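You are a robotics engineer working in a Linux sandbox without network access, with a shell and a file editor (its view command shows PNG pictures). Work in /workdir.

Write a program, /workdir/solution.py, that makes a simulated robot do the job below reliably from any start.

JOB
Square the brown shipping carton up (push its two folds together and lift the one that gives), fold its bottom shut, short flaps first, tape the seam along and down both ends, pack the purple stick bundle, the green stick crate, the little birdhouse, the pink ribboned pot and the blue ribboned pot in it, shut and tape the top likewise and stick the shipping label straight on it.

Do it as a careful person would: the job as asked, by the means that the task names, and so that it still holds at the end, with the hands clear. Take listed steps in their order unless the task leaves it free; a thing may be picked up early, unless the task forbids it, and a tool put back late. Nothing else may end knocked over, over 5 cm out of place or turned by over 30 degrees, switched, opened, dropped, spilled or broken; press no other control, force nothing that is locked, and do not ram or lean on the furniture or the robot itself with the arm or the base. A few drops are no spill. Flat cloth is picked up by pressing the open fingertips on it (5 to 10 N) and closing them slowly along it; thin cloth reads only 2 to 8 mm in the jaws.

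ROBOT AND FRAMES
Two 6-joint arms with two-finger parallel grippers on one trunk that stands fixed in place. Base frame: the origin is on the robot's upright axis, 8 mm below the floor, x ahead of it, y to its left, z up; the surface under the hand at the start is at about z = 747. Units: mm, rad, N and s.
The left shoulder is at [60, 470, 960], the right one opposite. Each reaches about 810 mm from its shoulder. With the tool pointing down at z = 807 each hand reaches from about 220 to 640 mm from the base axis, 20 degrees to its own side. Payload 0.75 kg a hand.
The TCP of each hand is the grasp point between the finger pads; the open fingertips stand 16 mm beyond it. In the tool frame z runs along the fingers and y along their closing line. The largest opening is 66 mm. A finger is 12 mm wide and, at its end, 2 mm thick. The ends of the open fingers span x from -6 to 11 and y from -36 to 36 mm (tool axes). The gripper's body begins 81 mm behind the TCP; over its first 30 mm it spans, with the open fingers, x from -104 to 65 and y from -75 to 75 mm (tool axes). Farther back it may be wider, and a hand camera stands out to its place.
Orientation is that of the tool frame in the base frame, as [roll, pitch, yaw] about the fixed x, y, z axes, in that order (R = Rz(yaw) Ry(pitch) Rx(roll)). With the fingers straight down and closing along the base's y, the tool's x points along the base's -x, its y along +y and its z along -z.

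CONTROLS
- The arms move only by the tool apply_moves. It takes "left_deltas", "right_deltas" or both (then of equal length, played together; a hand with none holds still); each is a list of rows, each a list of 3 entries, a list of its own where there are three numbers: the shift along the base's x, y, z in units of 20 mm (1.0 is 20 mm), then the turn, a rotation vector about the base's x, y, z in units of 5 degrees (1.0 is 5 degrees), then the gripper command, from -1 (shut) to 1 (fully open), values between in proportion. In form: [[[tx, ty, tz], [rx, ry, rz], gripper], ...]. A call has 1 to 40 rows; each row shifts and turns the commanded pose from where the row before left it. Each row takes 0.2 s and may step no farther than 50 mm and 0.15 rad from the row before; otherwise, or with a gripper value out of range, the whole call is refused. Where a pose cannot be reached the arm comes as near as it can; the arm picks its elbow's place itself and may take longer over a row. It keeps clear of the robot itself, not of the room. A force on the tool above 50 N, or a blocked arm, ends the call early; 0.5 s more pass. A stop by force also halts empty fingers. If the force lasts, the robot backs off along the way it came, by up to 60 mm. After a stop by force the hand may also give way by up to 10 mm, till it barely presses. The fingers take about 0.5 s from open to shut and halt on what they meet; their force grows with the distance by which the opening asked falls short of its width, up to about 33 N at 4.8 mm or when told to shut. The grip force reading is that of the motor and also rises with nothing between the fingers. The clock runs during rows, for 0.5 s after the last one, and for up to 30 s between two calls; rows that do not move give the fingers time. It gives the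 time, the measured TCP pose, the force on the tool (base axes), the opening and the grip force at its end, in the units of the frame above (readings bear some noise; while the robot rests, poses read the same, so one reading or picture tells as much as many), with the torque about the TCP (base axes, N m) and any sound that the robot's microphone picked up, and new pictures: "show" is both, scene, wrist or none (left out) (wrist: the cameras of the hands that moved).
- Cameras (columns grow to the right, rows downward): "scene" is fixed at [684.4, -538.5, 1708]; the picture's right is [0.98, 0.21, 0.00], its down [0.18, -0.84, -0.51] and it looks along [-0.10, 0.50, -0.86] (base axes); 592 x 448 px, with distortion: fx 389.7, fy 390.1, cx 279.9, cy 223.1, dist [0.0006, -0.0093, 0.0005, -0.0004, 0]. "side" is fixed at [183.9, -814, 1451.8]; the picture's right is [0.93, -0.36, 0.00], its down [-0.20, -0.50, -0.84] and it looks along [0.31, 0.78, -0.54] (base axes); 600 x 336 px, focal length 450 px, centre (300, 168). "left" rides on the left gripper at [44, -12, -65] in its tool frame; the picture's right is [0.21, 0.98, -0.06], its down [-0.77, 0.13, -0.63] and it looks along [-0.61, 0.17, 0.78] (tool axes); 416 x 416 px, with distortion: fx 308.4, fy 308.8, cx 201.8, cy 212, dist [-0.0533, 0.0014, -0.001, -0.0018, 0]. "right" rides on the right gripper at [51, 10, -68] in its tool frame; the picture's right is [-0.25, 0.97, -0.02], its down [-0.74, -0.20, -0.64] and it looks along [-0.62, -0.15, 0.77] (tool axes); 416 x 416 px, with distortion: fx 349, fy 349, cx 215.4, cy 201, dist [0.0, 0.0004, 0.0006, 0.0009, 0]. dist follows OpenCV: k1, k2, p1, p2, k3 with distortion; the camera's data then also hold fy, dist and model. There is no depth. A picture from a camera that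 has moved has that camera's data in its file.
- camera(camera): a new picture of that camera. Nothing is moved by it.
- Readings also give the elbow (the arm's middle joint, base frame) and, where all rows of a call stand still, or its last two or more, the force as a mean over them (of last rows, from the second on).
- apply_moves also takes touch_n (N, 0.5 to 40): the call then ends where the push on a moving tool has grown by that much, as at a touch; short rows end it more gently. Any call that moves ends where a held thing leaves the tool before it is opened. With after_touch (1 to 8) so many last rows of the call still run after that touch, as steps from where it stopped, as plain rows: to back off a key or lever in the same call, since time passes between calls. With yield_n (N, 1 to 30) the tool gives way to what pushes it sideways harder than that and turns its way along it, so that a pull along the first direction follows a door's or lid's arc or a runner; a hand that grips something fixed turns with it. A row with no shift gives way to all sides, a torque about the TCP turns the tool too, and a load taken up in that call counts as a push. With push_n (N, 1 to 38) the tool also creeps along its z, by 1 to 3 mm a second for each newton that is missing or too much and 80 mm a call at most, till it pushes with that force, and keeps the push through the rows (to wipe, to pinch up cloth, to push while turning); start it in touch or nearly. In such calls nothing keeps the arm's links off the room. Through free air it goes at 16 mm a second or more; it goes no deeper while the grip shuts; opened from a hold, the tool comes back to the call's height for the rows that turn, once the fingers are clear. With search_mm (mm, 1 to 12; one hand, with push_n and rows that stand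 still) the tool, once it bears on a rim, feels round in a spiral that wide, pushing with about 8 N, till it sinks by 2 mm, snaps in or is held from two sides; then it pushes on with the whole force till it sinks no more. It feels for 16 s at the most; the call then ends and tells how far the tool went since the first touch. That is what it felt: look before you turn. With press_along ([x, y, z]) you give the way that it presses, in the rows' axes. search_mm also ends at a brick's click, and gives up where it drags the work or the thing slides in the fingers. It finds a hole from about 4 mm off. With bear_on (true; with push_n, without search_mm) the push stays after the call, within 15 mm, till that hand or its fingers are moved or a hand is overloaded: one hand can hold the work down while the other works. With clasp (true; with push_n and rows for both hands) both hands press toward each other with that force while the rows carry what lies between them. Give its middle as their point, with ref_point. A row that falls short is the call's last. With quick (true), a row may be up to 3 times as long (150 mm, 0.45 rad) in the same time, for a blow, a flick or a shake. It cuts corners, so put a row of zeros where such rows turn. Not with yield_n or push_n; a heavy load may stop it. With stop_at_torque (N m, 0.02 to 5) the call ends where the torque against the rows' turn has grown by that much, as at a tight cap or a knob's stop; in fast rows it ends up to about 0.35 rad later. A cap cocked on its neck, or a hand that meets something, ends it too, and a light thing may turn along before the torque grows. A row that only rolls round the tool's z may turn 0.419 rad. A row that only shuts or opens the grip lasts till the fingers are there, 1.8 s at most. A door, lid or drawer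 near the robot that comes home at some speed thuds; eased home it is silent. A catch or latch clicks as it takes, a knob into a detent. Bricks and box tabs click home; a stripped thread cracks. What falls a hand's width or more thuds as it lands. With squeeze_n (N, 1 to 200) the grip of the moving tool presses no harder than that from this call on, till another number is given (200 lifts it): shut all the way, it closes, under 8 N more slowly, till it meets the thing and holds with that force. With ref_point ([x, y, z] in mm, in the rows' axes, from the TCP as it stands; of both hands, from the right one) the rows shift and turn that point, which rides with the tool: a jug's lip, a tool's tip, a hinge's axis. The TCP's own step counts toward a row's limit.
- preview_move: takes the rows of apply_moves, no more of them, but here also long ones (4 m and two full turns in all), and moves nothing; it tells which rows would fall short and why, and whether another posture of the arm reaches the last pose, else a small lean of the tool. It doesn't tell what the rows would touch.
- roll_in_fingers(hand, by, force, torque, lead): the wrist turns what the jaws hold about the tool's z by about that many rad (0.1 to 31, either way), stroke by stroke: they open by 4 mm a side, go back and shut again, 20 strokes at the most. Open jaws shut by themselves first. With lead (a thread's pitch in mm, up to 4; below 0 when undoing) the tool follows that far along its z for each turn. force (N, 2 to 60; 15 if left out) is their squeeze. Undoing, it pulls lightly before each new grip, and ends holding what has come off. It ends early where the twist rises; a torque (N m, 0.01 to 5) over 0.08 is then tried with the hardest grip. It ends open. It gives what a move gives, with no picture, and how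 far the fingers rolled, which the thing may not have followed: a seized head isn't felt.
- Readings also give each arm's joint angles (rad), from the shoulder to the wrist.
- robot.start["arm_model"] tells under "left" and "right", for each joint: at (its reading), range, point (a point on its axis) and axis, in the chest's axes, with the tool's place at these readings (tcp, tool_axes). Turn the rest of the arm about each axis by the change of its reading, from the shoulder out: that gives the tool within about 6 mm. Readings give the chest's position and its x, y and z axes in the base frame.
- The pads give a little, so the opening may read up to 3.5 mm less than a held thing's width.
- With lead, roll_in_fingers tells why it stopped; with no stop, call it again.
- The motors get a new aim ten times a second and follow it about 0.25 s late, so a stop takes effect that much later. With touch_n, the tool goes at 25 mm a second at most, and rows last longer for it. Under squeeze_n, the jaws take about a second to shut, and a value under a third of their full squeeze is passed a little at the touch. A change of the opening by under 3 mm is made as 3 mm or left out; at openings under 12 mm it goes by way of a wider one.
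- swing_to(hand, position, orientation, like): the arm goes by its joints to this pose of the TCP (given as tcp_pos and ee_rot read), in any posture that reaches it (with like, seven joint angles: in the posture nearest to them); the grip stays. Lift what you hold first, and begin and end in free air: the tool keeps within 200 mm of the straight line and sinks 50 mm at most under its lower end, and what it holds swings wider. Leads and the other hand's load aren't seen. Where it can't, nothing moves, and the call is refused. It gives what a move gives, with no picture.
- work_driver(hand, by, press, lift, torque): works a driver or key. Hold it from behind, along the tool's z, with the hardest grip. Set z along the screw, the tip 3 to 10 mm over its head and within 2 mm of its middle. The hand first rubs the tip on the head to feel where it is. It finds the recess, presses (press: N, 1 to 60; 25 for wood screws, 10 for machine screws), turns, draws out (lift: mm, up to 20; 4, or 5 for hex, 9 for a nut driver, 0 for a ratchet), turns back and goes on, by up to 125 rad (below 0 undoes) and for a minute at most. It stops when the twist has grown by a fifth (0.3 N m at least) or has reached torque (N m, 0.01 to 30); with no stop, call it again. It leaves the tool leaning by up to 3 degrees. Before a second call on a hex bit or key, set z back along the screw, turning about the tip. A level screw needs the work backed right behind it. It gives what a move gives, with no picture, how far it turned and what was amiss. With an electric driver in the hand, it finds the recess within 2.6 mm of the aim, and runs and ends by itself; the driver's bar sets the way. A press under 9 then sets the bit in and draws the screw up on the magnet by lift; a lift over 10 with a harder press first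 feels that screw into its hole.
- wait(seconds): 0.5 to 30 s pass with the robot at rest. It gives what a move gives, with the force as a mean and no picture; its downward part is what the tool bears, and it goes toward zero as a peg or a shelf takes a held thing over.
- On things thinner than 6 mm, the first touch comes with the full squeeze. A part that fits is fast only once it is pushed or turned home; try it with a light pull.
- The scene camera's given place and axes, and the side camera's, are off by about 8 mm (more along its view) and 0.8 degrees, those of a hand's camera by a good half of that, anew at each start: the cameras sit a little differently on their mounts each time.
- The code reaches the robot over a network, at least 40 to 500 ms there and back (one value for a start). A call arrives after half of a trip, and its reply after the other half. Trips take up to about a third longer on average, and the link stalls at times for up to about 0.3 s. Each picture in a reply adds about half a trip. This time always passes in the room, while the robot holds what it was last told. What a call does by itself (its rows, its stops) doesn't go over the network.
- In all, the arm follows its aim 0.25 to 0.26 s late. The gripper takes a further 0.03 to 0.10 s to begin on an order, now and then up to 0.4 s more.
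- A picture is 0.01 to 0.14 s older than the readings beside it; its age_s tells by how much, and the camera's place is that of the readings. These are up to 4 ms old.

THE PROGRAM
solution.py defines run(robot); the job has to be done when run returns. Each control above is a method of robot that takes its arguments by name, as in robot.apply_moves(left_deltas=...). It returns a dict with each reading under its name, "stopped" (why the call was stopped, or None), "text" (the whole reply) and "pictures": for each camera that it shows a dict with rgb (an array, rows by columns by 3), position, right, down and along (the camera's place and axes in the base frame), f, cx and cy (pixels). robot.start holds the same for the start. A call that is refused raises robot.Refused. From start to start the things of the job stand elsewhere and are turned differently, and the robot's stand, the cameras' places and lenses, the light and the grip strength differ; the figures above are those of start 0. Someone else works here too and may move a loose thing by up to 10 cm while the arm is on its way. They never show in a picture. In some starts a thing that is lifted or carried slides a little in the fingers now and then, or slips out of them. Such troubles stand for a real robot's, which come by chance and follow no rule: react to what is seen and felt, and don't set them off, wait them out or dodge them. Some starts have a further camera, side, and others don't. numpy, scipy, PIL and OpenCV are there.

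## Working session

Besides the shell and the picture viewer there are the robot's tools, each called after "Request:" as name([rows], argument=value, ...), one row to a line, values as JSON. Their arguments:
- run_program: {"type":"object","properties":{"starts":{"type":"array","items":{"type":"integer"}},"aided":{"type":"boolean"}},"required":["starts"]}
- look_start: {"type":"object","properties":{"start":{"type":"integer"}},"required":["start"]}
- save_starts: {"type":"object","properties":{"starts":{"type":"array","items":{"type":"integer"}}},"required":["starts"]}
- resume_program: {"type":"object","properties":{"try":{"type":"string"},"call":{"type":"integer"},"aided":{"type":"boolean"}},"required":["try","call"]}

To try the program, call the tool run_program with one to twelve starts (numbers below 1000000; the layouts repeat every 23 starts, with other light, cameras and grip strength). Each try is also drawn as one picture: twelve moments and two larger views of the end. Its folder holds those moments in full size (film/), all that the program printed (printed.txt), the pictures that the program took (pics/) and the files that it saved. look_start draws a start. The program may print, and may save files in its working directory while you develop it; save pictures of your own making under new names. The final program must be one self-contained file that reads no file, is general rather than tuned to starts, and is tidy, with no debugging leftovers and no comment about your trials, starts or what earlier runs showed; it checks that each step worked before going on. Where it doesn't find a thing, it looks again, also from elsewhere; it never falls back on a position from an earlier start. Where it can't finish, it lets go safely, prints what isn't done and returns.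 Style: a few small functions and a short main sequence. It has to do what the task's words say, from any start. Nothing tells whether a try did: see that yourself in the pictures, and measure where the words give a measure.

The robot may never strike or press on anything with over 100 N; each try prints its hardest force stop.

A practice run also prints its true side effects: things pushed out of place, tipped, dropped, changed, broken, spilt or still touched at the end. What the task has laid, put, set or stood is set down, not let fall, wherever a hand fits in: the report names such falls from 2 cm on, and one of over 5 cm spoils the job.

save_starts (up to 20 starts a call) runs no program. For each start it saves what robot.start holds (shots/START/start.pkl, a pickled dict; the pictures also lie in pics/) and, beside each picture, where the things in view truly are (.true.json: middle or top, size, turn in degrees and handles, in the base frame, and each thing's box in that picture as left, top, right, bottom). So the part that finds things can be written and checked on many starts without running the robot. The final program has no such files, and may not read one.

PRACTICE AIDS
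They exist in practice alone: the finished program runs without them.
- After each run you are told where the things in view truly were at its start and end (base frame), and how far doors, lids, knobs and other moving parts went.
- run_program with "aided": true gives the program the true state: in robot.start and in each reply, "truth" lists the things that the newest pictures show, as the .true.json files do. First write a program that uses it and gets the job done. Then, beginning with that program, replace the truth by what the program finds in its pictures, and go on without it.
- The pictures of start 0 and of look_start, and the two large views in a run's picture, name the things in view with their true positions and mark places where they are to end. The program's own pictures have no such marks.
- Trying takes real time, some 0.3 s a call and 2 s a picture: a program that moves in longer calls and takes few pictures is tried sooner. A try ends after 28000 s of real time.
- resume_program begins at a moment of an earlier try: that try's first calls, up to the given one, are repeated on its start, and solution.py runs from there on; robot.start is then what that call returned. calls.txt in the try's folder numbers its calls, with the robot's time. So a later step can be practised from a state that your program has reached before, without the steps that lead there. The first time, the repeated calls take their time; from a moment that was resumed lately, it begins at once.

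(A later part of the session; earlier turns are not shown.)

View /workdir/tmp/a.png

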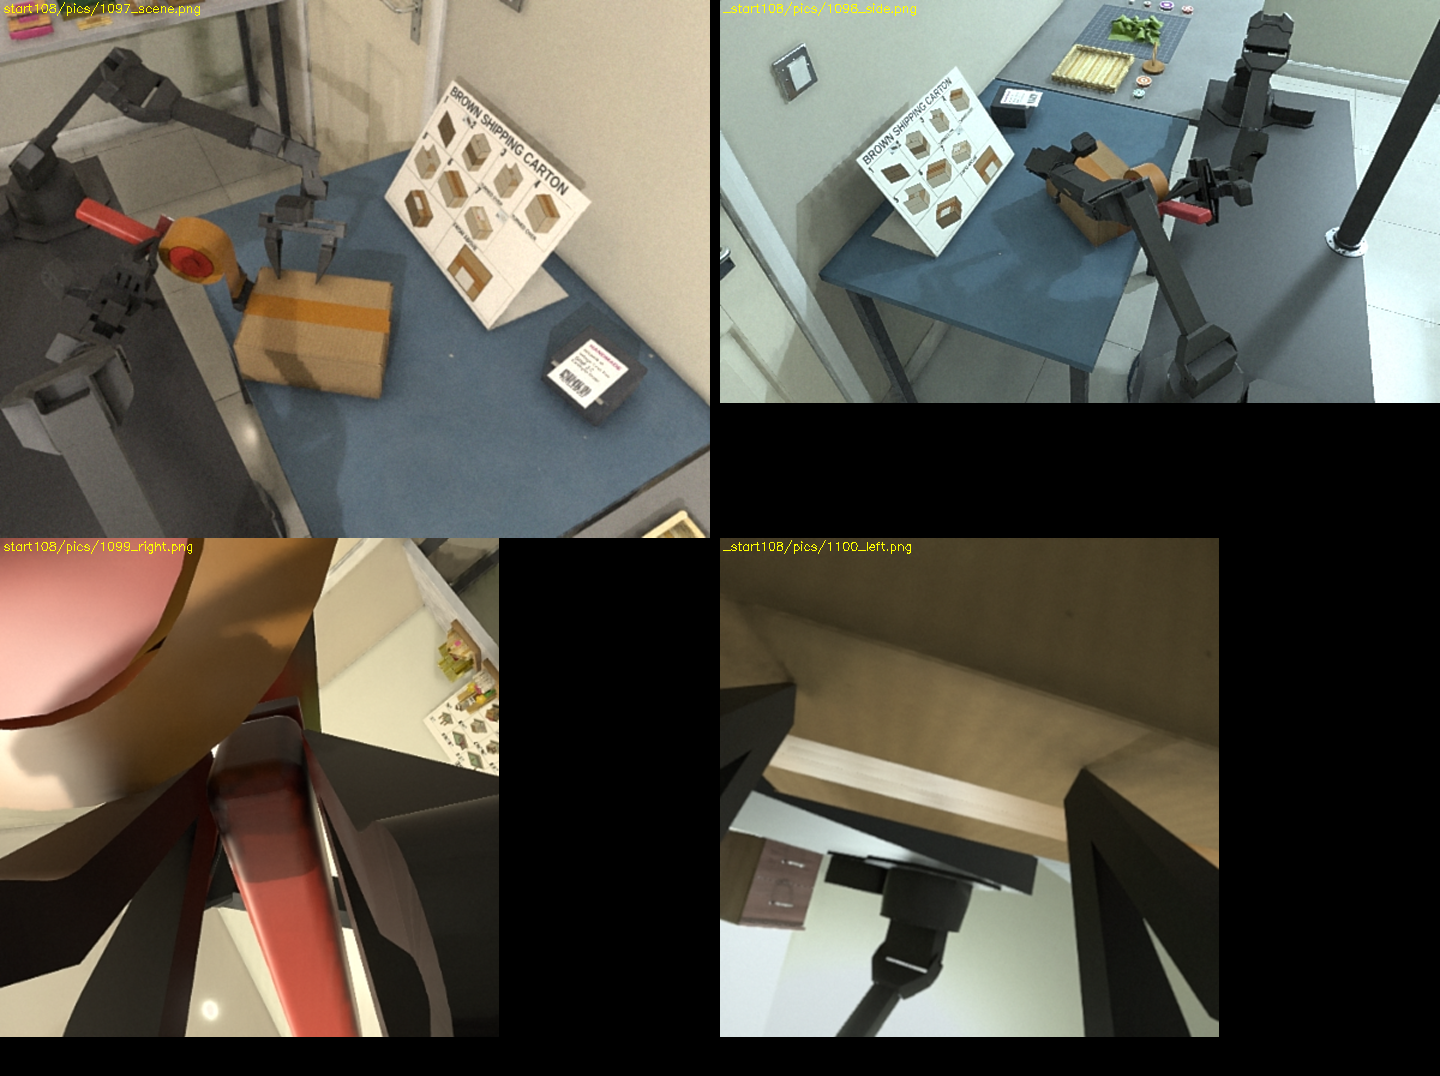

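```bash
cd /workdir && ls -d runs/*_start* | sed 's/_start.*//' | uniq -c | awk '$1>=6{print $2}' | tail -9 > tmp/batches; for b in $(cat tmp/batches); do n=$(ls -d ${b}_start* | wc -l); ok=$(grep -l "mark [0-9]* 9 putting" ${b}_start*/log.txt | wc -l); echo "$b $ok/$n"; for f in ${b}_start*/log.txt; do grep -q "mark [0-9]* 9 putting" $f && r=ok || r=FAIL; t=$(grep TROUBLE $f | sed "s/TROUBLE //; s/(the readings.*one//; s/the //g; s/'//g; s/, expect[0-9]*//" | cut -c1-95 | uniq | head -2 | tr '\n' ';'); [ -n "$t" ] && echo "   $(echo $f | sed 's/.*start//; s/.log.txt//') $r $t"; done; done | tail -75
```

```text
runs/076 0/12
runs/086 0/12
   13 FAIL no tape comes off roll [run_tape73, lay_tape49];tape gun is not to be seen [run_tape71, take_gun25, pick_up83, approach42, see175];
   15 FAIL it found no way there; nothing moved [seal15, tape_seam89, put_back62, set_down108, travel155, ;it found no way there; nothing moved [run_tape72, travel155, flip_wrist167, swing90];
   17 FAIL it found no way there; nothing moved [run_tape72, travel155, flip_wrist167, swing90];it found no way there; nothing moved [seal15, tape_seam87, persist44, run_tape72, travel155, fl;
   18 FAIL fingers did not shut on blue ribboned pot as they should [pack87, stow62, pick_up88];
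   19 FAIL it found no way there; nothing moved [run_tape72, travel155, flip_wrist167, swing90];it found no way there; nothing moved [seal15, tape_seam87, persist44, run_tape72, travel155, fl;
   20 FAIL no tape comes off roll [run_tape73, lay_tape49];no tape comes off roll [seal15, tape_seam87, persist44, run_tape73, lay_tape49];
   22 FAIL flat carton does not stay in its place [square_up74, approach47];it found no way there; nothing moved [square_up74, approach41, travel158, swing90];
   7 FAIL stopped in row 1 (left hand): arm was blocked (arm near other arm); commanded pose is now measu;left arm cannot reach [ 400. -236.  761.] [square_up76, break_open39, both70, move53, leg261];
runs/094 3/12
   25 FAIL tape gun slipped from fingers [make_room93, put_aside76, go68, move55, play36, lose45];no tape comes off roll [run_tape74, lay_tape50];
   35 FAIL tape does not cover seam and both ends [seal11, tape_seam94];stopped in row 7 (right hand): force on tool passed its limit at 50 N  [stick_label29, pick_up8;
   36 FAIL stopped in row 2 (right hand): force on tool passed its limit at 50 N  [run_tape78, lay_tape46,;stopped in row 4 (right hand): force on tool passed its limit at 50 N  [see_carton220, view_car;
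   37 FAIL fingers missed a short flap [seal10, fold_shut125, tuck_in114];
   38 ok stopped in row 7 (right hand): force on tool passed its limit at 50 N  [stick_label29, pick_up8;
   39 ok fingers missed a short flap [seal10, fold_shut125, tuck_in114];
   40 FAIL no tape comes off roll [run_tape74, lay_tape50];tape gun slipped from fingers [run_tape72, take_gun29, go68, move55, play36, lose45];
   41 FAIL stopped in row 1 (right hand): force on tool passed its limit at 51 N  [stick_label29, pick_up8;stopped in row 1 (right hand): force on tool passed its limit at 50 N  [stick_label29, pick_up8;
   42 FAIL stopped in row 2 (left hand): force on tool passed its limit at 64 N  [pack87, stow62, pick_up8;blue ribboned pot is not to be seen [pack84, see184];
   44 FAIL no tape comes off roll [run_tape74, lay_tape50];stopped in row 4 (right hand): force on tool passed its limit at 50 N  [run_tape74, lay_tape46,;
   45 FAIL no tape comes off roll [run_tape77, lay_tape50];right arm cannot reach [ 362.  136. 1120.] [run_tape75, lay_tape46, braced29, move54, leg266];
runs/106 3/12
   46 FAIL purple stick bundle slipped from fingers [pack88, stow63, hoist128, go69, move56, play37, lose4;tape does not cover seam and both ends [seal11, tape_seam107_tape47, expect23];
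   47 FAIL fingers missed cartons flap [turn_over174, lay_down169, carry_carton112];stopped in row 2 (right hand): force on tool passed its limit at 50 N  [stick_label51, peel_lab;
   48 FAIL fingers missed cartons flap [turn_over174, lay_down169, carry_carton112];a finger has met purple stick bundle [pack88, stow62, pick_up103, close_in92];
   49 FAIL tape does not cover seam and both ends [seal11, tape_seam107_tape47, expect23];no tape comes off roll [run_tape87, lay_tape58_tape47, expect23];
   50 FAIL purple stick bundle is not where it was [make_room98, <genexpr>98, put_aside75, pick_up103, clo;no tape comes off roll [run_tape90, lay_tape58_tape47, expect23];
   51 FAIL purple stick bundle slipped from fingers [pack88, stow63, hoist128, go69, move56, play37, lose4;right arm cannot reach [ 488. -169.  896.] [stick_label52, lay_label41, go69, move55, leg270];
   52 FAIL tape gun slipped from fingers [make_room93, put_aside76, hoist128, go69, move56, play37, lose46;no tape comes off roll [run_tape83, lay_tape58_tape47, expect23];
   54 FAIL tape does not cover seam and both ends [seal11, tape_seam107_tape47, expect23];no tape comes off roll [run_tape87, lay_tape58_tape47, expect23];
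   55 FAIL table is too crowded [make_room100];
   56 ok tape does not cover seam and both ends [seal11, tape_seam107_tape47, expect23];no tape comes off roll [run_tape87, lay_tape58_tape47, expect23];
runs/115 6/12
   58 FAIL right arm does not take posture that it needs [stick_label68, lay_label47, travel169, flip_wris;fingers did not shut on label as they should [stick_label68, lay_label46, peel_label30, pick_up;
   60 FAIL fingers did not shut on label as they should [stick_label68, lay_label46, peel_label30, pick_up;
   61 FAIL tape gun finds no room on table [seal11, tape_seam95, put_back63];
   63 FAIL flat carton does not slide [square_up77, slide_flat123];
   65 ok purple stick bundle is not where it was [pack88, stow62, pick_up105, close_in90];fingers did not shut on label as they should [stick_label68, lay_label46, peel_label30, pick_up;
   66 FAIL tape gun finds no room on table [seal11, tape_seam95, put_back63];
   67 FAIL tape gun slipped from fingers [run_tape77, take_gun31, hoist130, go69, move56, play37, lose46];no tape comes off roll [run_tape80, lay_tape57_tape46, expect23];
   68 ok left arm cannot reach [388. -78. 977.] [pack88, stow71, go69, move55, leg270];
runs/121 11/12
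   70 FAIL no tape comes off roll [run_tape81, lay_tape57_tape46, expect23];tape gun slipped from fingers [run_tape80, travel171, flip_wrist161, follow154, play37, lose46];
   71 ok tape does not cover seam and both ends [seal11, tape_seam99_tape46, expect23];
   75 ok stopped in row 1 (left hand): force on tool passed its limit at 50 N  [pack89, stow62, pick_up1;
   77 ok green stick crate is not where it was [make_room99, <genexpr>99, put_aside76, pick_up106, close;
   78 ok tape does not cover seam and both ends [seal11, tape_seam99_tape46, expect23];left arm has no room for its work [pack89, stow62, pick_up104, approach40, plan102, choose125];
runs/131 7/10
   104 ok little birdhouse is not where it was [pack94, stow68, pick_up106, close_in90];tape gun slipped from fingers [run_tape86, take_gun38, hoist133, go69, move56, play37, lose46];
   112 FAIL stopped in row 20 (left hand): force on tool passed its limit at 50 N  [seal10, fold_shut129, g;left arm has no room for its work [seal10, fold_shut125, tuck_in112, approach_flaps88, choose12;
   67 ok a finger has met pink ribboned pot [pack94, stow68, pick_up106, close_in94];
   70 FAIL tape gun slipped from fingers [make_room94, put_aside77, hoist133, go69, move56, play37, lose46;tape does not cover seam and both ends [seal11, tape_seam107_tape53, expect23];
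   72 FAIL left arm has no room for its work [make_room99, <genexpr>99, put_aside76, pick_up104, approach4;goods find no room in carton [pack92, stowage63];
   78 ok pink ribboned pot is not where it was [make_room99, <genexpr>99, put_aside76, pick_up106, close;tape does not cover seam and both ends [seal11, tape_seam107_tape53, expect23];
runs/141 9/12
   81 ok tape does not cover seam and both ends [seal11, tape_seam117_tape55, expect23];
   82 FAIL pink ribboned pot is not where it was [pack94, stow68, pick_up105, close_in89];
   85 FAIL no tape comes off roll [run_tape104, lay_tape75_tape55, expect23];no tape comes off roll [seal11, tape_seam112, persist58, run_tape104, lay_tape75_tape55, expect;
   87 FAIL right arm has no room for its work [turn_over174, lay_down160, choose125];
   94 ok carton is not where it was [tidy_up21, reach_carton244];
   96 ok little birdhouse is not where it was [make_room103, <genexpr>103, put_aside80, pick_up105, clos;
runs/149 7/12
   100 FAIL a finger has met green stick crate [make_room104, <genexpr>104, put_aside81, pick_up107, close_;pink ribboned pot slipped from fingers [make_room104, <genexpr>104, put_aside83, set_down152, l;
   101 FAIL stopped in row 2 (right hand): force on tool passed its limit at 50 N  [run_tape111, lay_tape80;a hand could not put its load down [expect23];
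   102 FAIL stopped in row 2 (right hand): force on tool passed its limit at 50 N  [run_tape111, lay_tape80;a hand could not put its load down [expect23];
   107 FAIL tape gun finds no room on table [seal9, tape_seam123, put_back70];
   108 ok tape does not cover seam and both ends [seal9, tape_seam125];
   82 ok tape gun finds no room on table [seal9, tape_seam123, put_back70];
   95 FAIL stopped in row 4 (right hand): force on tool passed its limit at 50 N  [seal8, fold_shut133, go;fingers missed a short flap [seal8, fold_shut127, tuck_in114];
   97 ok a finger has met tape gun [run_tape104, take_gun37, pick_up107, close_in95];
   98 ok goods find no room in carton [pack92, stowage63];
```

```bash
cd /workdir && ls && wc -l src/*.py && cat src/i_tape.py
```

```text
__pycache__
an1.py
an10.py
an11.py
an12.py
an13.py
an14.py
an15.py
an16.py
an17.py
an18.py
an19.py
an2.py
an20.py
an21.py
an22.py
an23.py
an24.py
an25.py
an26.py
an27.py
an28.py
an29.py
an3.py
an30.py
an31.py
an32.py
an33.py
an34.py
an35.py
an36.py
an37.py
an38.py
an39.py
an4.py
an40.py
an41.py
an42.py
an43.py
an44.py
an45.py
an46.py
an47.py
an48.py
an49.py
an5.py
an50.py
an51.py
an6.py
an7.py
an8.py
an9.py
both.sh
brief.py
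build.py
c076_scene.pkl
c082_scene.pkl
c086_scene.pkl
c088_scene.pkl
c092_scene.pkl
c094_scene.pkl
c097_scene.pkl
c098_scene.pkl
c103_scene.pkl
c104_scene.pkl
cam.py
d.sh
dev.py
ed.py
ex1.py
final.py
hands.sh
jf.py
jq.py
last.sh
lib0.py
log.txt
mark103.pkl
mark104.pkl
mark76.pkl
mark82.pkl
mark86.pkl
mark88.pkl
mark92.pkl
mark94.pkl
mark97.pkl
mark98.pkl
mk.py
mont.py
pics
res.py
rips.py
runs
shots
show.sh
solution.py
src
src_old6
src_old7
start0
tails.py
tmp
tp.py
tw.sh
whole.py
zoom.py
  298 src/a_arm.py
  114 src/b_shapes.py
  176 src/c_rig.py
  149 src/d_camera.py
  295 src/e_sight.py
  154 src/f_carry.py
  174 src/g_square.py
  146 src/h_fold.py
  125 src/i_tape.py
   95 src/j_pack.py
   74 src/k_label.py
  137 src/l_clear.py
   72 src/m_main.py
 2009 total


# ---------------------------------------------------------------- taping

ROLLER = vec(140, -50, 0)
SWING = 4.5  # degrees by which the gun has swung for each mm by which the jaws are pried open
# The roller's place along the seam and above the lid, the gun's tilt, and its push along the seam and upward.
UP_FIRST_END = [(-185, 30, -42), (-175, -41, -42), (-150, -41, -42), *[(-136, -41, -42, 7.5)] * 2, (-136, 0, -42, 8.5)]
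ONTO_LID = [(-136, 12, -38, 3), (-133, 29, -32), (-111, 28, -30), (-111, 15, -30, 0, -1), (-109, 15, -28, 0, -6),
            (-50, 15, 0, 2, -7)]
TO_MIDDLE = [(15, 15, 0, 2, -7)]
TO_LAST_END = [(70, 15, 15, 2, -7), (116, 15, 40, 2, -6), (130, 15, 48, 2), (147, 13, 55, 2)]
DOWN_LAST_END = [(147, -5, 96), (136, -6, 96, -7.5), (136, -42, 78, -8.5)]
TEARING_OFF = [(150, -28, 52), (155, 30, 30), (160, 85, 20)]
RETURNING = [(60, 90, 10), (-100, 90, -15)]


def rolling(rig, rows, tilting=1.0):
    """Steps that lead the gun's roller in the plane of the seam; it tapes toward the left wall."""
    def step(along, height, tilt, forward=0, upward=0):
        R = turn(X, -min(tilt * tilting, 78)) @ axes(-X, x=-Z)
        gun = rig.carton.pose @ placed(ROLLER, vec(2, along, LID + height), R)
        return Step(gun @ rig.right.hold, None, rig.carton.pose.R @ vec(0, forward, upward))

    return [step(*row) for row in rows]


def along_wall(rig, rows):
    """The way along an end wall with the gun as level as there is room for; so it pries the jaws open least."""
    ways = (rolling(rig, rows, tilting) for tilting in np.arange(1, 0.5, -0.03))
    return rig.choose(rig.right, ways, ("carton", "other arm", *rig.packed), 10, -60)


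def take_gun(rig):
    """Picks the gun up and brings it to the first end of the seam."""
    right = rig.right
    pick_up(rig, right, "tape gun", [GUN_GRIP])
    expect(right.width < 22.7, "the tape gun sits askew in the fingers")
    hoist(rig, right)
    rig.travel({right: [along_wall(rig, UP_FIRST_END), rolling(rig, ONTO_LID + TO_LAST_END), along_wall(rig, DOWN_LAST_END)]})


def sight_gun(rig):
    """Notes how far the gun has sagged sideways in the fingers; the hand on the seam sees the tape on its roller."""
    right, view = rig.right, snap(rig, rig.left);left_shot(rig,view)
    spots = (right.pose @ GUN_GRIP.inv)(ROLLER + grid((-6, 0, 6), (-6, 0, 6), range(-68, 68))).reshape(9, -1, 3)
    tint = np.log(view.sample(view.rgb, spots).mean(0) + 4) @ (1, 0, -1)
    match = np.convolve(tint, np.repeat((-2, 1, -2), (12, 48, 12)) / 48, "valid")
    sag = (match.argmax() - 32) * (match.max() > 0.25);log('   sag',sag,'%.2f'%match.max())
    right.hold = GUN_GRIP @ Pose(R=spin(-Y * sag / GUN_GRIP.inv(ROLLER)[0]))
    right.contact = right.hold.inv(ROLLER)


def steady(rig, spot, heading):
    """Has the left hand bear on a spot of the lid, unless it is about there already."""
    left, box = rig.left, rig.carton.pose
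    if np.linalg.norm(left.goal(TIP) - box(spot)) > 45:
        ways = (pressing(box(spot), OPEN, 20, box.yaw + heading + more, GRIPPING_SLANT, -1) for more in (0, 15, 30))
        way = rig.choose(left, ways, ("carton", "other arm"))
        rig.go(left, left.goal, left.goal + Z * 35, speed=60)
        rig.travel({left: way})
        rig.go(left, way[0], speed=60)
    rig.go(left, Step(left.aim, None, Z * min(left.force[2], -20)))


def lead_gun(rig, step, push=1):
    """Pressed on a wall, the gun swings and pries the jaws open; the hand turns it back, without pushing harder."""
    right, force = rig.right, step.force * push
    swing = SWING * np.clip(right.width - right.gripped_width, 0, 2) * np.sign(right.force @ rig.carton.pose.R[:, 1] + 1)
    lag = step.to.R @ (turn(Z, -swing) @ right.contact - right.contact)
    goal = step.to @ Pose(R=turn(Z, swing)) + force * (force @ lag) / max(force @ force, 1)
    braced(rig, right, Step(goal, None, force), speed=35)


def lay_tape(rig, way):
    """Rolls the gun along a way, and presses harder at its end until tape is heard coming off the roll."""
    rig.heard.clear()
    for steps, push in ((way, 1), (way[-1:], 1.25), (way[-1:], 1.5)):
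        for step in steps:
            lead_gun(rig, step, push)
        log('   roller',ints(rig.carton.pose.inv(rig.right.pose(rig.right.contact))-Z*LID),'%.1f'%(rig.right.width-rig.right.gripped_width))
        if any("rip" in sounds for sounds in rig.heard):
            return
    raise Trouble("no tape comes off the roll")


def tape_tints(views, box):
    """At spots along the seam and down both ends: how much redder the seam looks than the card beside it."""
    spots = [Pose((0, along, LID)) for along in range(-108, 109, 12)]
    spots += [Pose((0, end * (HALF_LENGTH + 2), LID - down), turn(X, -90 * end)) for end in (-1, 1) for down in (8, 19, 30)]
    patches = np.array([grid(x + np.arange(-8, 9, 2), range(-5, 6), (0,)) for x in (-12, 12, -40, 40)])
    tints = np.zeros(len(spots))
    for (k, spot), view in product(enumerate(box.pose @ spot for spot in spots), views):
        if unit(view.pose.p - spot.p) @ spot.R[:, 2] > 0.25:
            clear = view.sample(evidence(view, "brown pale red"), spot(patches)).min(1) > 0.5
            tint = np.log(view.sample(view.rgb, spot(patches)).mean(1) + 1) @ (1, -1, 0)
            tints[k] = max(tints[k], *(tint[:2] - tint[2:]) * clear[:2] * clear[2:])
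    return tints


def run_tape(rig):
    """Tapes up one end, along the seam that the left hand holds shut, and down the other end."""
    steady(rig, (0, 62, LID), 90)
    take_gun(rig)
    sight_gun(rig);gun_in_hand(rig)
    up, down = along_wall(rig, UP_FIRST_END), along_wall(rig, DOWN_LAST_END)
    for way in (up[:-1], up[-1:], rolling(rig, ONTO_LID), rolling(rig, TO_MIDDLE)):
        lay_tape(rig, way)
    steady(rig, (62, 45, LID), 0)
    for way in (rolling(rig, TO_LAST_END), down[:-1]):
        lay_tape(rig, way)
    lead_gun(rig, down[-1]);log('   roller',ints(rig.carton.pose.inv(rig.right.pose(rig.right.contact))-Z*LID),'%.1f'%(rig.right.width-rig.right.gripped_width))
    braced(rig, rig.right, rolling(rig, TEARING_OFF), speed=35);gun_in_hand(rig)
    rig.go(rig.right, rolling(rig, RETURNING))


def tape_seam(rig, space):
    """Tapes the seam, puts the gun back clear of a space and makes sure that the tape is all there."""
    left, right = rig.arms
    persist(rig, run_tape, [right])
    rig.go(left, left.goal, left.goal + Z * 60)
    park(rig, left)
    put_back(rig, right, rig.gun_home, space)
    views = see_shut(rig, rig.arms);log('tints',ints(tape_tints(views, rig.carton)[[0,9,18,19,20,21,22]]*100) if views[0] else '')
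    expect(tape_tints(views, rig.carton).min() > 0.05, "the tape does not cover the seam and both ends")
```

```bash
cd /workdir && cat src/m_main.py src/l_clear.py
```

```text
# ---------------------------------------------------------------- the job

def seal(rig):
    """Shuts and tapes the upper end of the carton; flaps that some tape holds shut are only taped anew."""
    if rig.carton.upper.min() < 75:
        fold_shut(rig)
    tape_seam(rig, rig.carton.bulk()[0].filling() if rig.packed else turning_space(rig, rig.carton.pose))


def tidy_up(rig):
    """Takes the hands away; if the carton has kept the gun from its own place, that is seen to first."""
    box = rig.carton
    if apart(rig.things["tape gun"], rig.gun_home) > 35:
        if clearance(box.bulk()[0].filling(), solids("tape gun", rig.gun_home)) < 20:
            rig.bound_for = box.but(pose=box.pose + Y * 110)
            way = drawing(rig, rig.left, Z * LID, box.pose, rig.bound_for.pose)
            reach_carton(rig, {rig.left: way})
            rig.go(rig.left, way, speed=50)
            see_carton(rig, rig.bound_for, rig.arms)
        pick_up(rig, rig.right, "tape gun", holds("tape gun", 0)[1:])
        hoist(rig, rig.right)
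        set_down(rig, rig.right, rig.gun_home)
    park(rig, *rig.arms)


JOB = [("finding the things", take_stock), ("making room", make_room), ("squaring the carton", square_up),
       ("standing it up", stand_up), ("shutting and taping its bottom", seal), ("turning it over", turn_over),
       ("packing it", pack), ("shutting and taping its top", seal), ("sticking the label on", stick_label),
       ("putting the gun back", tidy_up)]


def let_go(rig, arms):
    """Puts back what these hands hold and takes them clear of everything."""
    for arm in arms:
        with suppress(Trouble):
            if arm.held not in rig.things:
                arm.unload()
                rig.go(arm, Step(arm.aim, min(arm.width + 15, OPEN)), None)
            braced(rig, arm, arm.goal @ Pose(-Z * 30) + Z * 70, speed=60)
    for arm in reversed(arms):
        with suppress(Trouble):
            if arm.held:
                set_down(rig, arm, rig.things[arm.held])
            park(rig, arm)


def persist(rig, step, arms, tries=4):
    """Does a step; after a mishap these hands get clear, find the carton anew and try again."""
    for attempt in range(1, tries + 1):
        try:
            expect(not any(arm.held for arm in arms), "a hand could not put its load down")
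            if attempt > 1 and rig.carton:
                see_carton(rig, rig.carton, arms, (rig.carton.shear != 0, 1, 1, 1, 1), [rig.bound_for])
            return step(rig)
        except Trouble:
            trouble_log(rig)
            let_go(rig, arms)
            if attempt == tries:
                raise


def run(robot):
    rig = Rig(robot)
    for k, (_, step) in enumerate(JOB):
        try:
            persist(rig, step, rig.arms)
        except Trouble as trouble:
            print(f"Stopped, as {trouble}. Not done: {', '.join(what for what, _ in JOB[k:])}.")
            return
    print("The carton is packed, taped and labelled.")


# ---------------------------------------------------------------- making room

SQUARING_SPOTS = grid((430, 450, 465), range(-40, 121, 20), (-12, -6, 0))


def swept(rig, ways, blocks=()):
    """The points low over the table that hands on these ways and these blocks take up."""
    points = np.vstack([step.to(hand_points(30)) for step in steps_of(ways) if step.to] + [block.filling() for block in blocks])
    return points[points[:, 2] < rig.table.pose.p[2] + 80]


def passage(box, end):
    return [box.but(pose=pose).bulk()[0] for pose in carried(box, end)]


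def squaring_space(rig, flat):
    return swept(rig, squaring(flat), solids("flat carton", flat) + passage(opened(flat), rig.places.upturned))


def turning_space(rig, start):
    upturned, (lying, toppled) = Carton(start, upper=SHUT), lying_down(rig)
    return swept(rig, toppling(upturned, toppled, 32), passage(upturned, toppled) + passage(lying, rig.places.upright))


def roomy(rig, arm, name, pose, hold, least=-2):
    return rig.leeway(arm, reaching(name, pose, hold), rig.blocks(arm, (name, "other arm"))) > least


def grips_on(rig, name, least):
    return [(arm, hold) for skew, tilt, arm in product(SKEWS, (*TILTS, 62, -62, 70, -70), rig.arms)
            for hold in holds(name, tilt, skew) if roomy(rig, arm, name, rig.things[name], hold, least)]


def handy(rig, name, pose, doubt=0):
    """Tells whether a thing could be fetched from a pose in its turn; for a good, with the open carton at its place."""
    if name not in GOODS:
        return all(roomy(rig, rig.right, name, pose, GUN_GRIP @ Pose(R=turn(Z, skew))) for skew in (-doubt - 4, 0, doubt + 4))
    before = list(GOODS)[:list(GOODS).index(name) + 1]
    blocks = rig.blocks(rig.left, ("flat carton", "other arm", *before))
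    blocks += Carton(rig.places.upright, 0, [SPREAD - 12] * 4, SHUT).bulk()
    return any(access(rig, arm, name, pose, tilt, blocks) > doubt * 0.8 - 3 for tilt, arm in product(TILTS[:5], rig.arms))


def in_the_way(rig, space):
    return [name for name in (*GOODS, "tape gun") if clearance(space, rig.room[name]) < 12]


def free_spots(rig, name, near, space):
    """Poses for a thing on the table, the nearest first, clear of a space and of all other things; then tighter ones."""
    others = rig.blocks(rig.left, (name, "table", "other arm"))
    shifts = 70 * np.sinh(np.linspace(-2.45, 2.45, 41))
    moves = sorted(grid(shifts, shifts, shifts[8:33:2]), key=np.linalg.norm)
    for (gap, doubt), (*shift, arc) in product([(20, 6), (13, 1), (3, 0)], moves):
        pose = level(*near.p + (*shift, 0), near.yaw + 0.6 * arc)
        blocks = solids(name, pose)
        if (rig.table.distance(blocks[0].outline(0)).max() < -10
                and clearance(np.vstack([block.filling() for block in blocks]), others) > (22 if name in GOODS else 8)
                and clearance(space, blocks) > gap and handy(rig, name, pose, doubt)):
            yield pose


def put_back(rig, arm, near, space):
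    """Sets down what a hand holds at the nearest free spot to a pose."""
    for spot in free_spots(rig, arm.held, near, space):
        if roomy(rig, arm, arm.held, spot, arm.hold):
            log('back',ints((spot.p-near.p)[:2]),round((spot@near.inv).yaw))
            return set_down(rig, arm, spot)
    raise Trouble(f"the {arm.held} finds no room on the table")


def put_aside(rig, name, space):
    """Moves a thing to the nearest free spot; tells whether a hand could do that."""
    grips = grips_on(rig, name, -2) or grips_on(rig, name, -8)
    for spot in free_spots(rig, name, rig.things[name], space) if grips else ():
        for arm in rig.arms:
            fitting = [hold for hand, hold in grips if hand is arm and roomy(rig, arm, name, spot, hold)]
            if fitting:
                log('aside',name,arm.name,ints(rig.things[name].p[:2]),'to',ints(spot.p[:2]),round(spot.yaw-rig.things[name].yaw))
                pick_up(rig, arm, name, fitting)
                hoist(rig, arm)
                set_down(rig, arm, spot)
                park(rig, arm)
                return True
    return False


def make_room(rig):
    """Moves aside what is in the way or hard to fetch, having chosen where the carton is to be squared."""
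    def bother(flat):
        moves = sum(1 if name in GOODS else 2.5 for name in in_the_way(rig, squaring_space(rig, flat)))
        return 150 * moves + apart(flat, rig.things["flat carton"])

    flat = rig.flat_place = min((level(x, y, rig.table.pose.p[2], yaw) for x, y, yaw in SQUARING_SPOTS), key=bother);log('flat to',ints(flat.p),round(flat.yaw))
    gun_path = Block(rig.places.upright @ Pose((0, -50, 8)), (60, 480, 40))
    space = needed = np.vstack([squaring_space(rig, flat), turning_space(rig, rig.places.upturned), gun_path.filling()])
    if "tape gun" in in_the_way(rig, squaring_space(rig, flat)) or not handy(rig, "tape gun", rig.things["tape gun"]):
        expect(put_aside(rig, "tape gun", squaring_space(rig, flat)), "the tape gun is in the way")
    for _ in range(9):
        awkward = [name for name in GOODS if name in in_the_way(rig, space) or not handy(rig, name, rig.things[name])]
        if not awkward:
            return
        if not any(put_aside(rig, name, space) for name in awkward):
            space = np.vstack([space, Block(rig.things[awkward[0]], (130, 130, 60)).filling()]);log('stuck',awkward)
    expect(all(clearance(needed, rig.room[name]) > -10 for name in GOODS), "the table is too crowded")


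def drawing(rig, arm, spot, start, goal):
    """The way of a hand that bears on a spot of the carton and draws it from one pose to another."""
    def way(slant, roll):
        bear, lift = pressing(start(spot), 50, 7, 120 * arm.side, slant, roll)
        return [bear, [carried_along(bear[-1], motion) for motion in motions], carried_along(lift, motions[-1])]

    motions = [start.toward(goal, part) @ start.inv for part in (0.5, 1)]
    ways = (way(*style) for style in product((0, 15, 30), ROLLS))
    return rig.choose(arm, ways, ("flat carton", "carton", "table", "other arm"))


def slide_flat(rig, goal):
    """Draws the flat carton to a goal with the fingertips on it; where they slip, they take it by its folds."""
    def drawn(flat):
        return {arm: drawing(rig, arm, (30, 130 * arm.side - 85, 2 * CARD), flat, goal) for arm in rig.arms}

    def clasped(flat):
        rows = [(0, 12, (70, 70)), (0, 12, (-3, -7)), (4, 0, (-3, -7))]
        stops = [(flat, *row) for row in rows] + [(goal, *row) for row in rows[::-1]]
        ways = zip(rig.arms, zip(*(beside_folds(*stop) for stop in stops)))
        return {arm: rig.choose(arm, [way], ("flat carton", "table", "other arm")) for arm, way in ways}

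    for plan in (drawn, drawn, clasped, clasped):
        if apart(rig.things["flat carton"], goal) < 12:
            return
        rig.move(approach(rig, "flat carton", plan), speed=50)
        remember(rig, "flat carton", goal)
        see(rig, "flat carton", [view for arm in rig.arms for view in overlook(rig, arm, goal((0, 100 * arm.side - 85, 0)))])
    expect(apart(rig.things["flat carton"], goal) < 20, "the flat carton does not slide")
```

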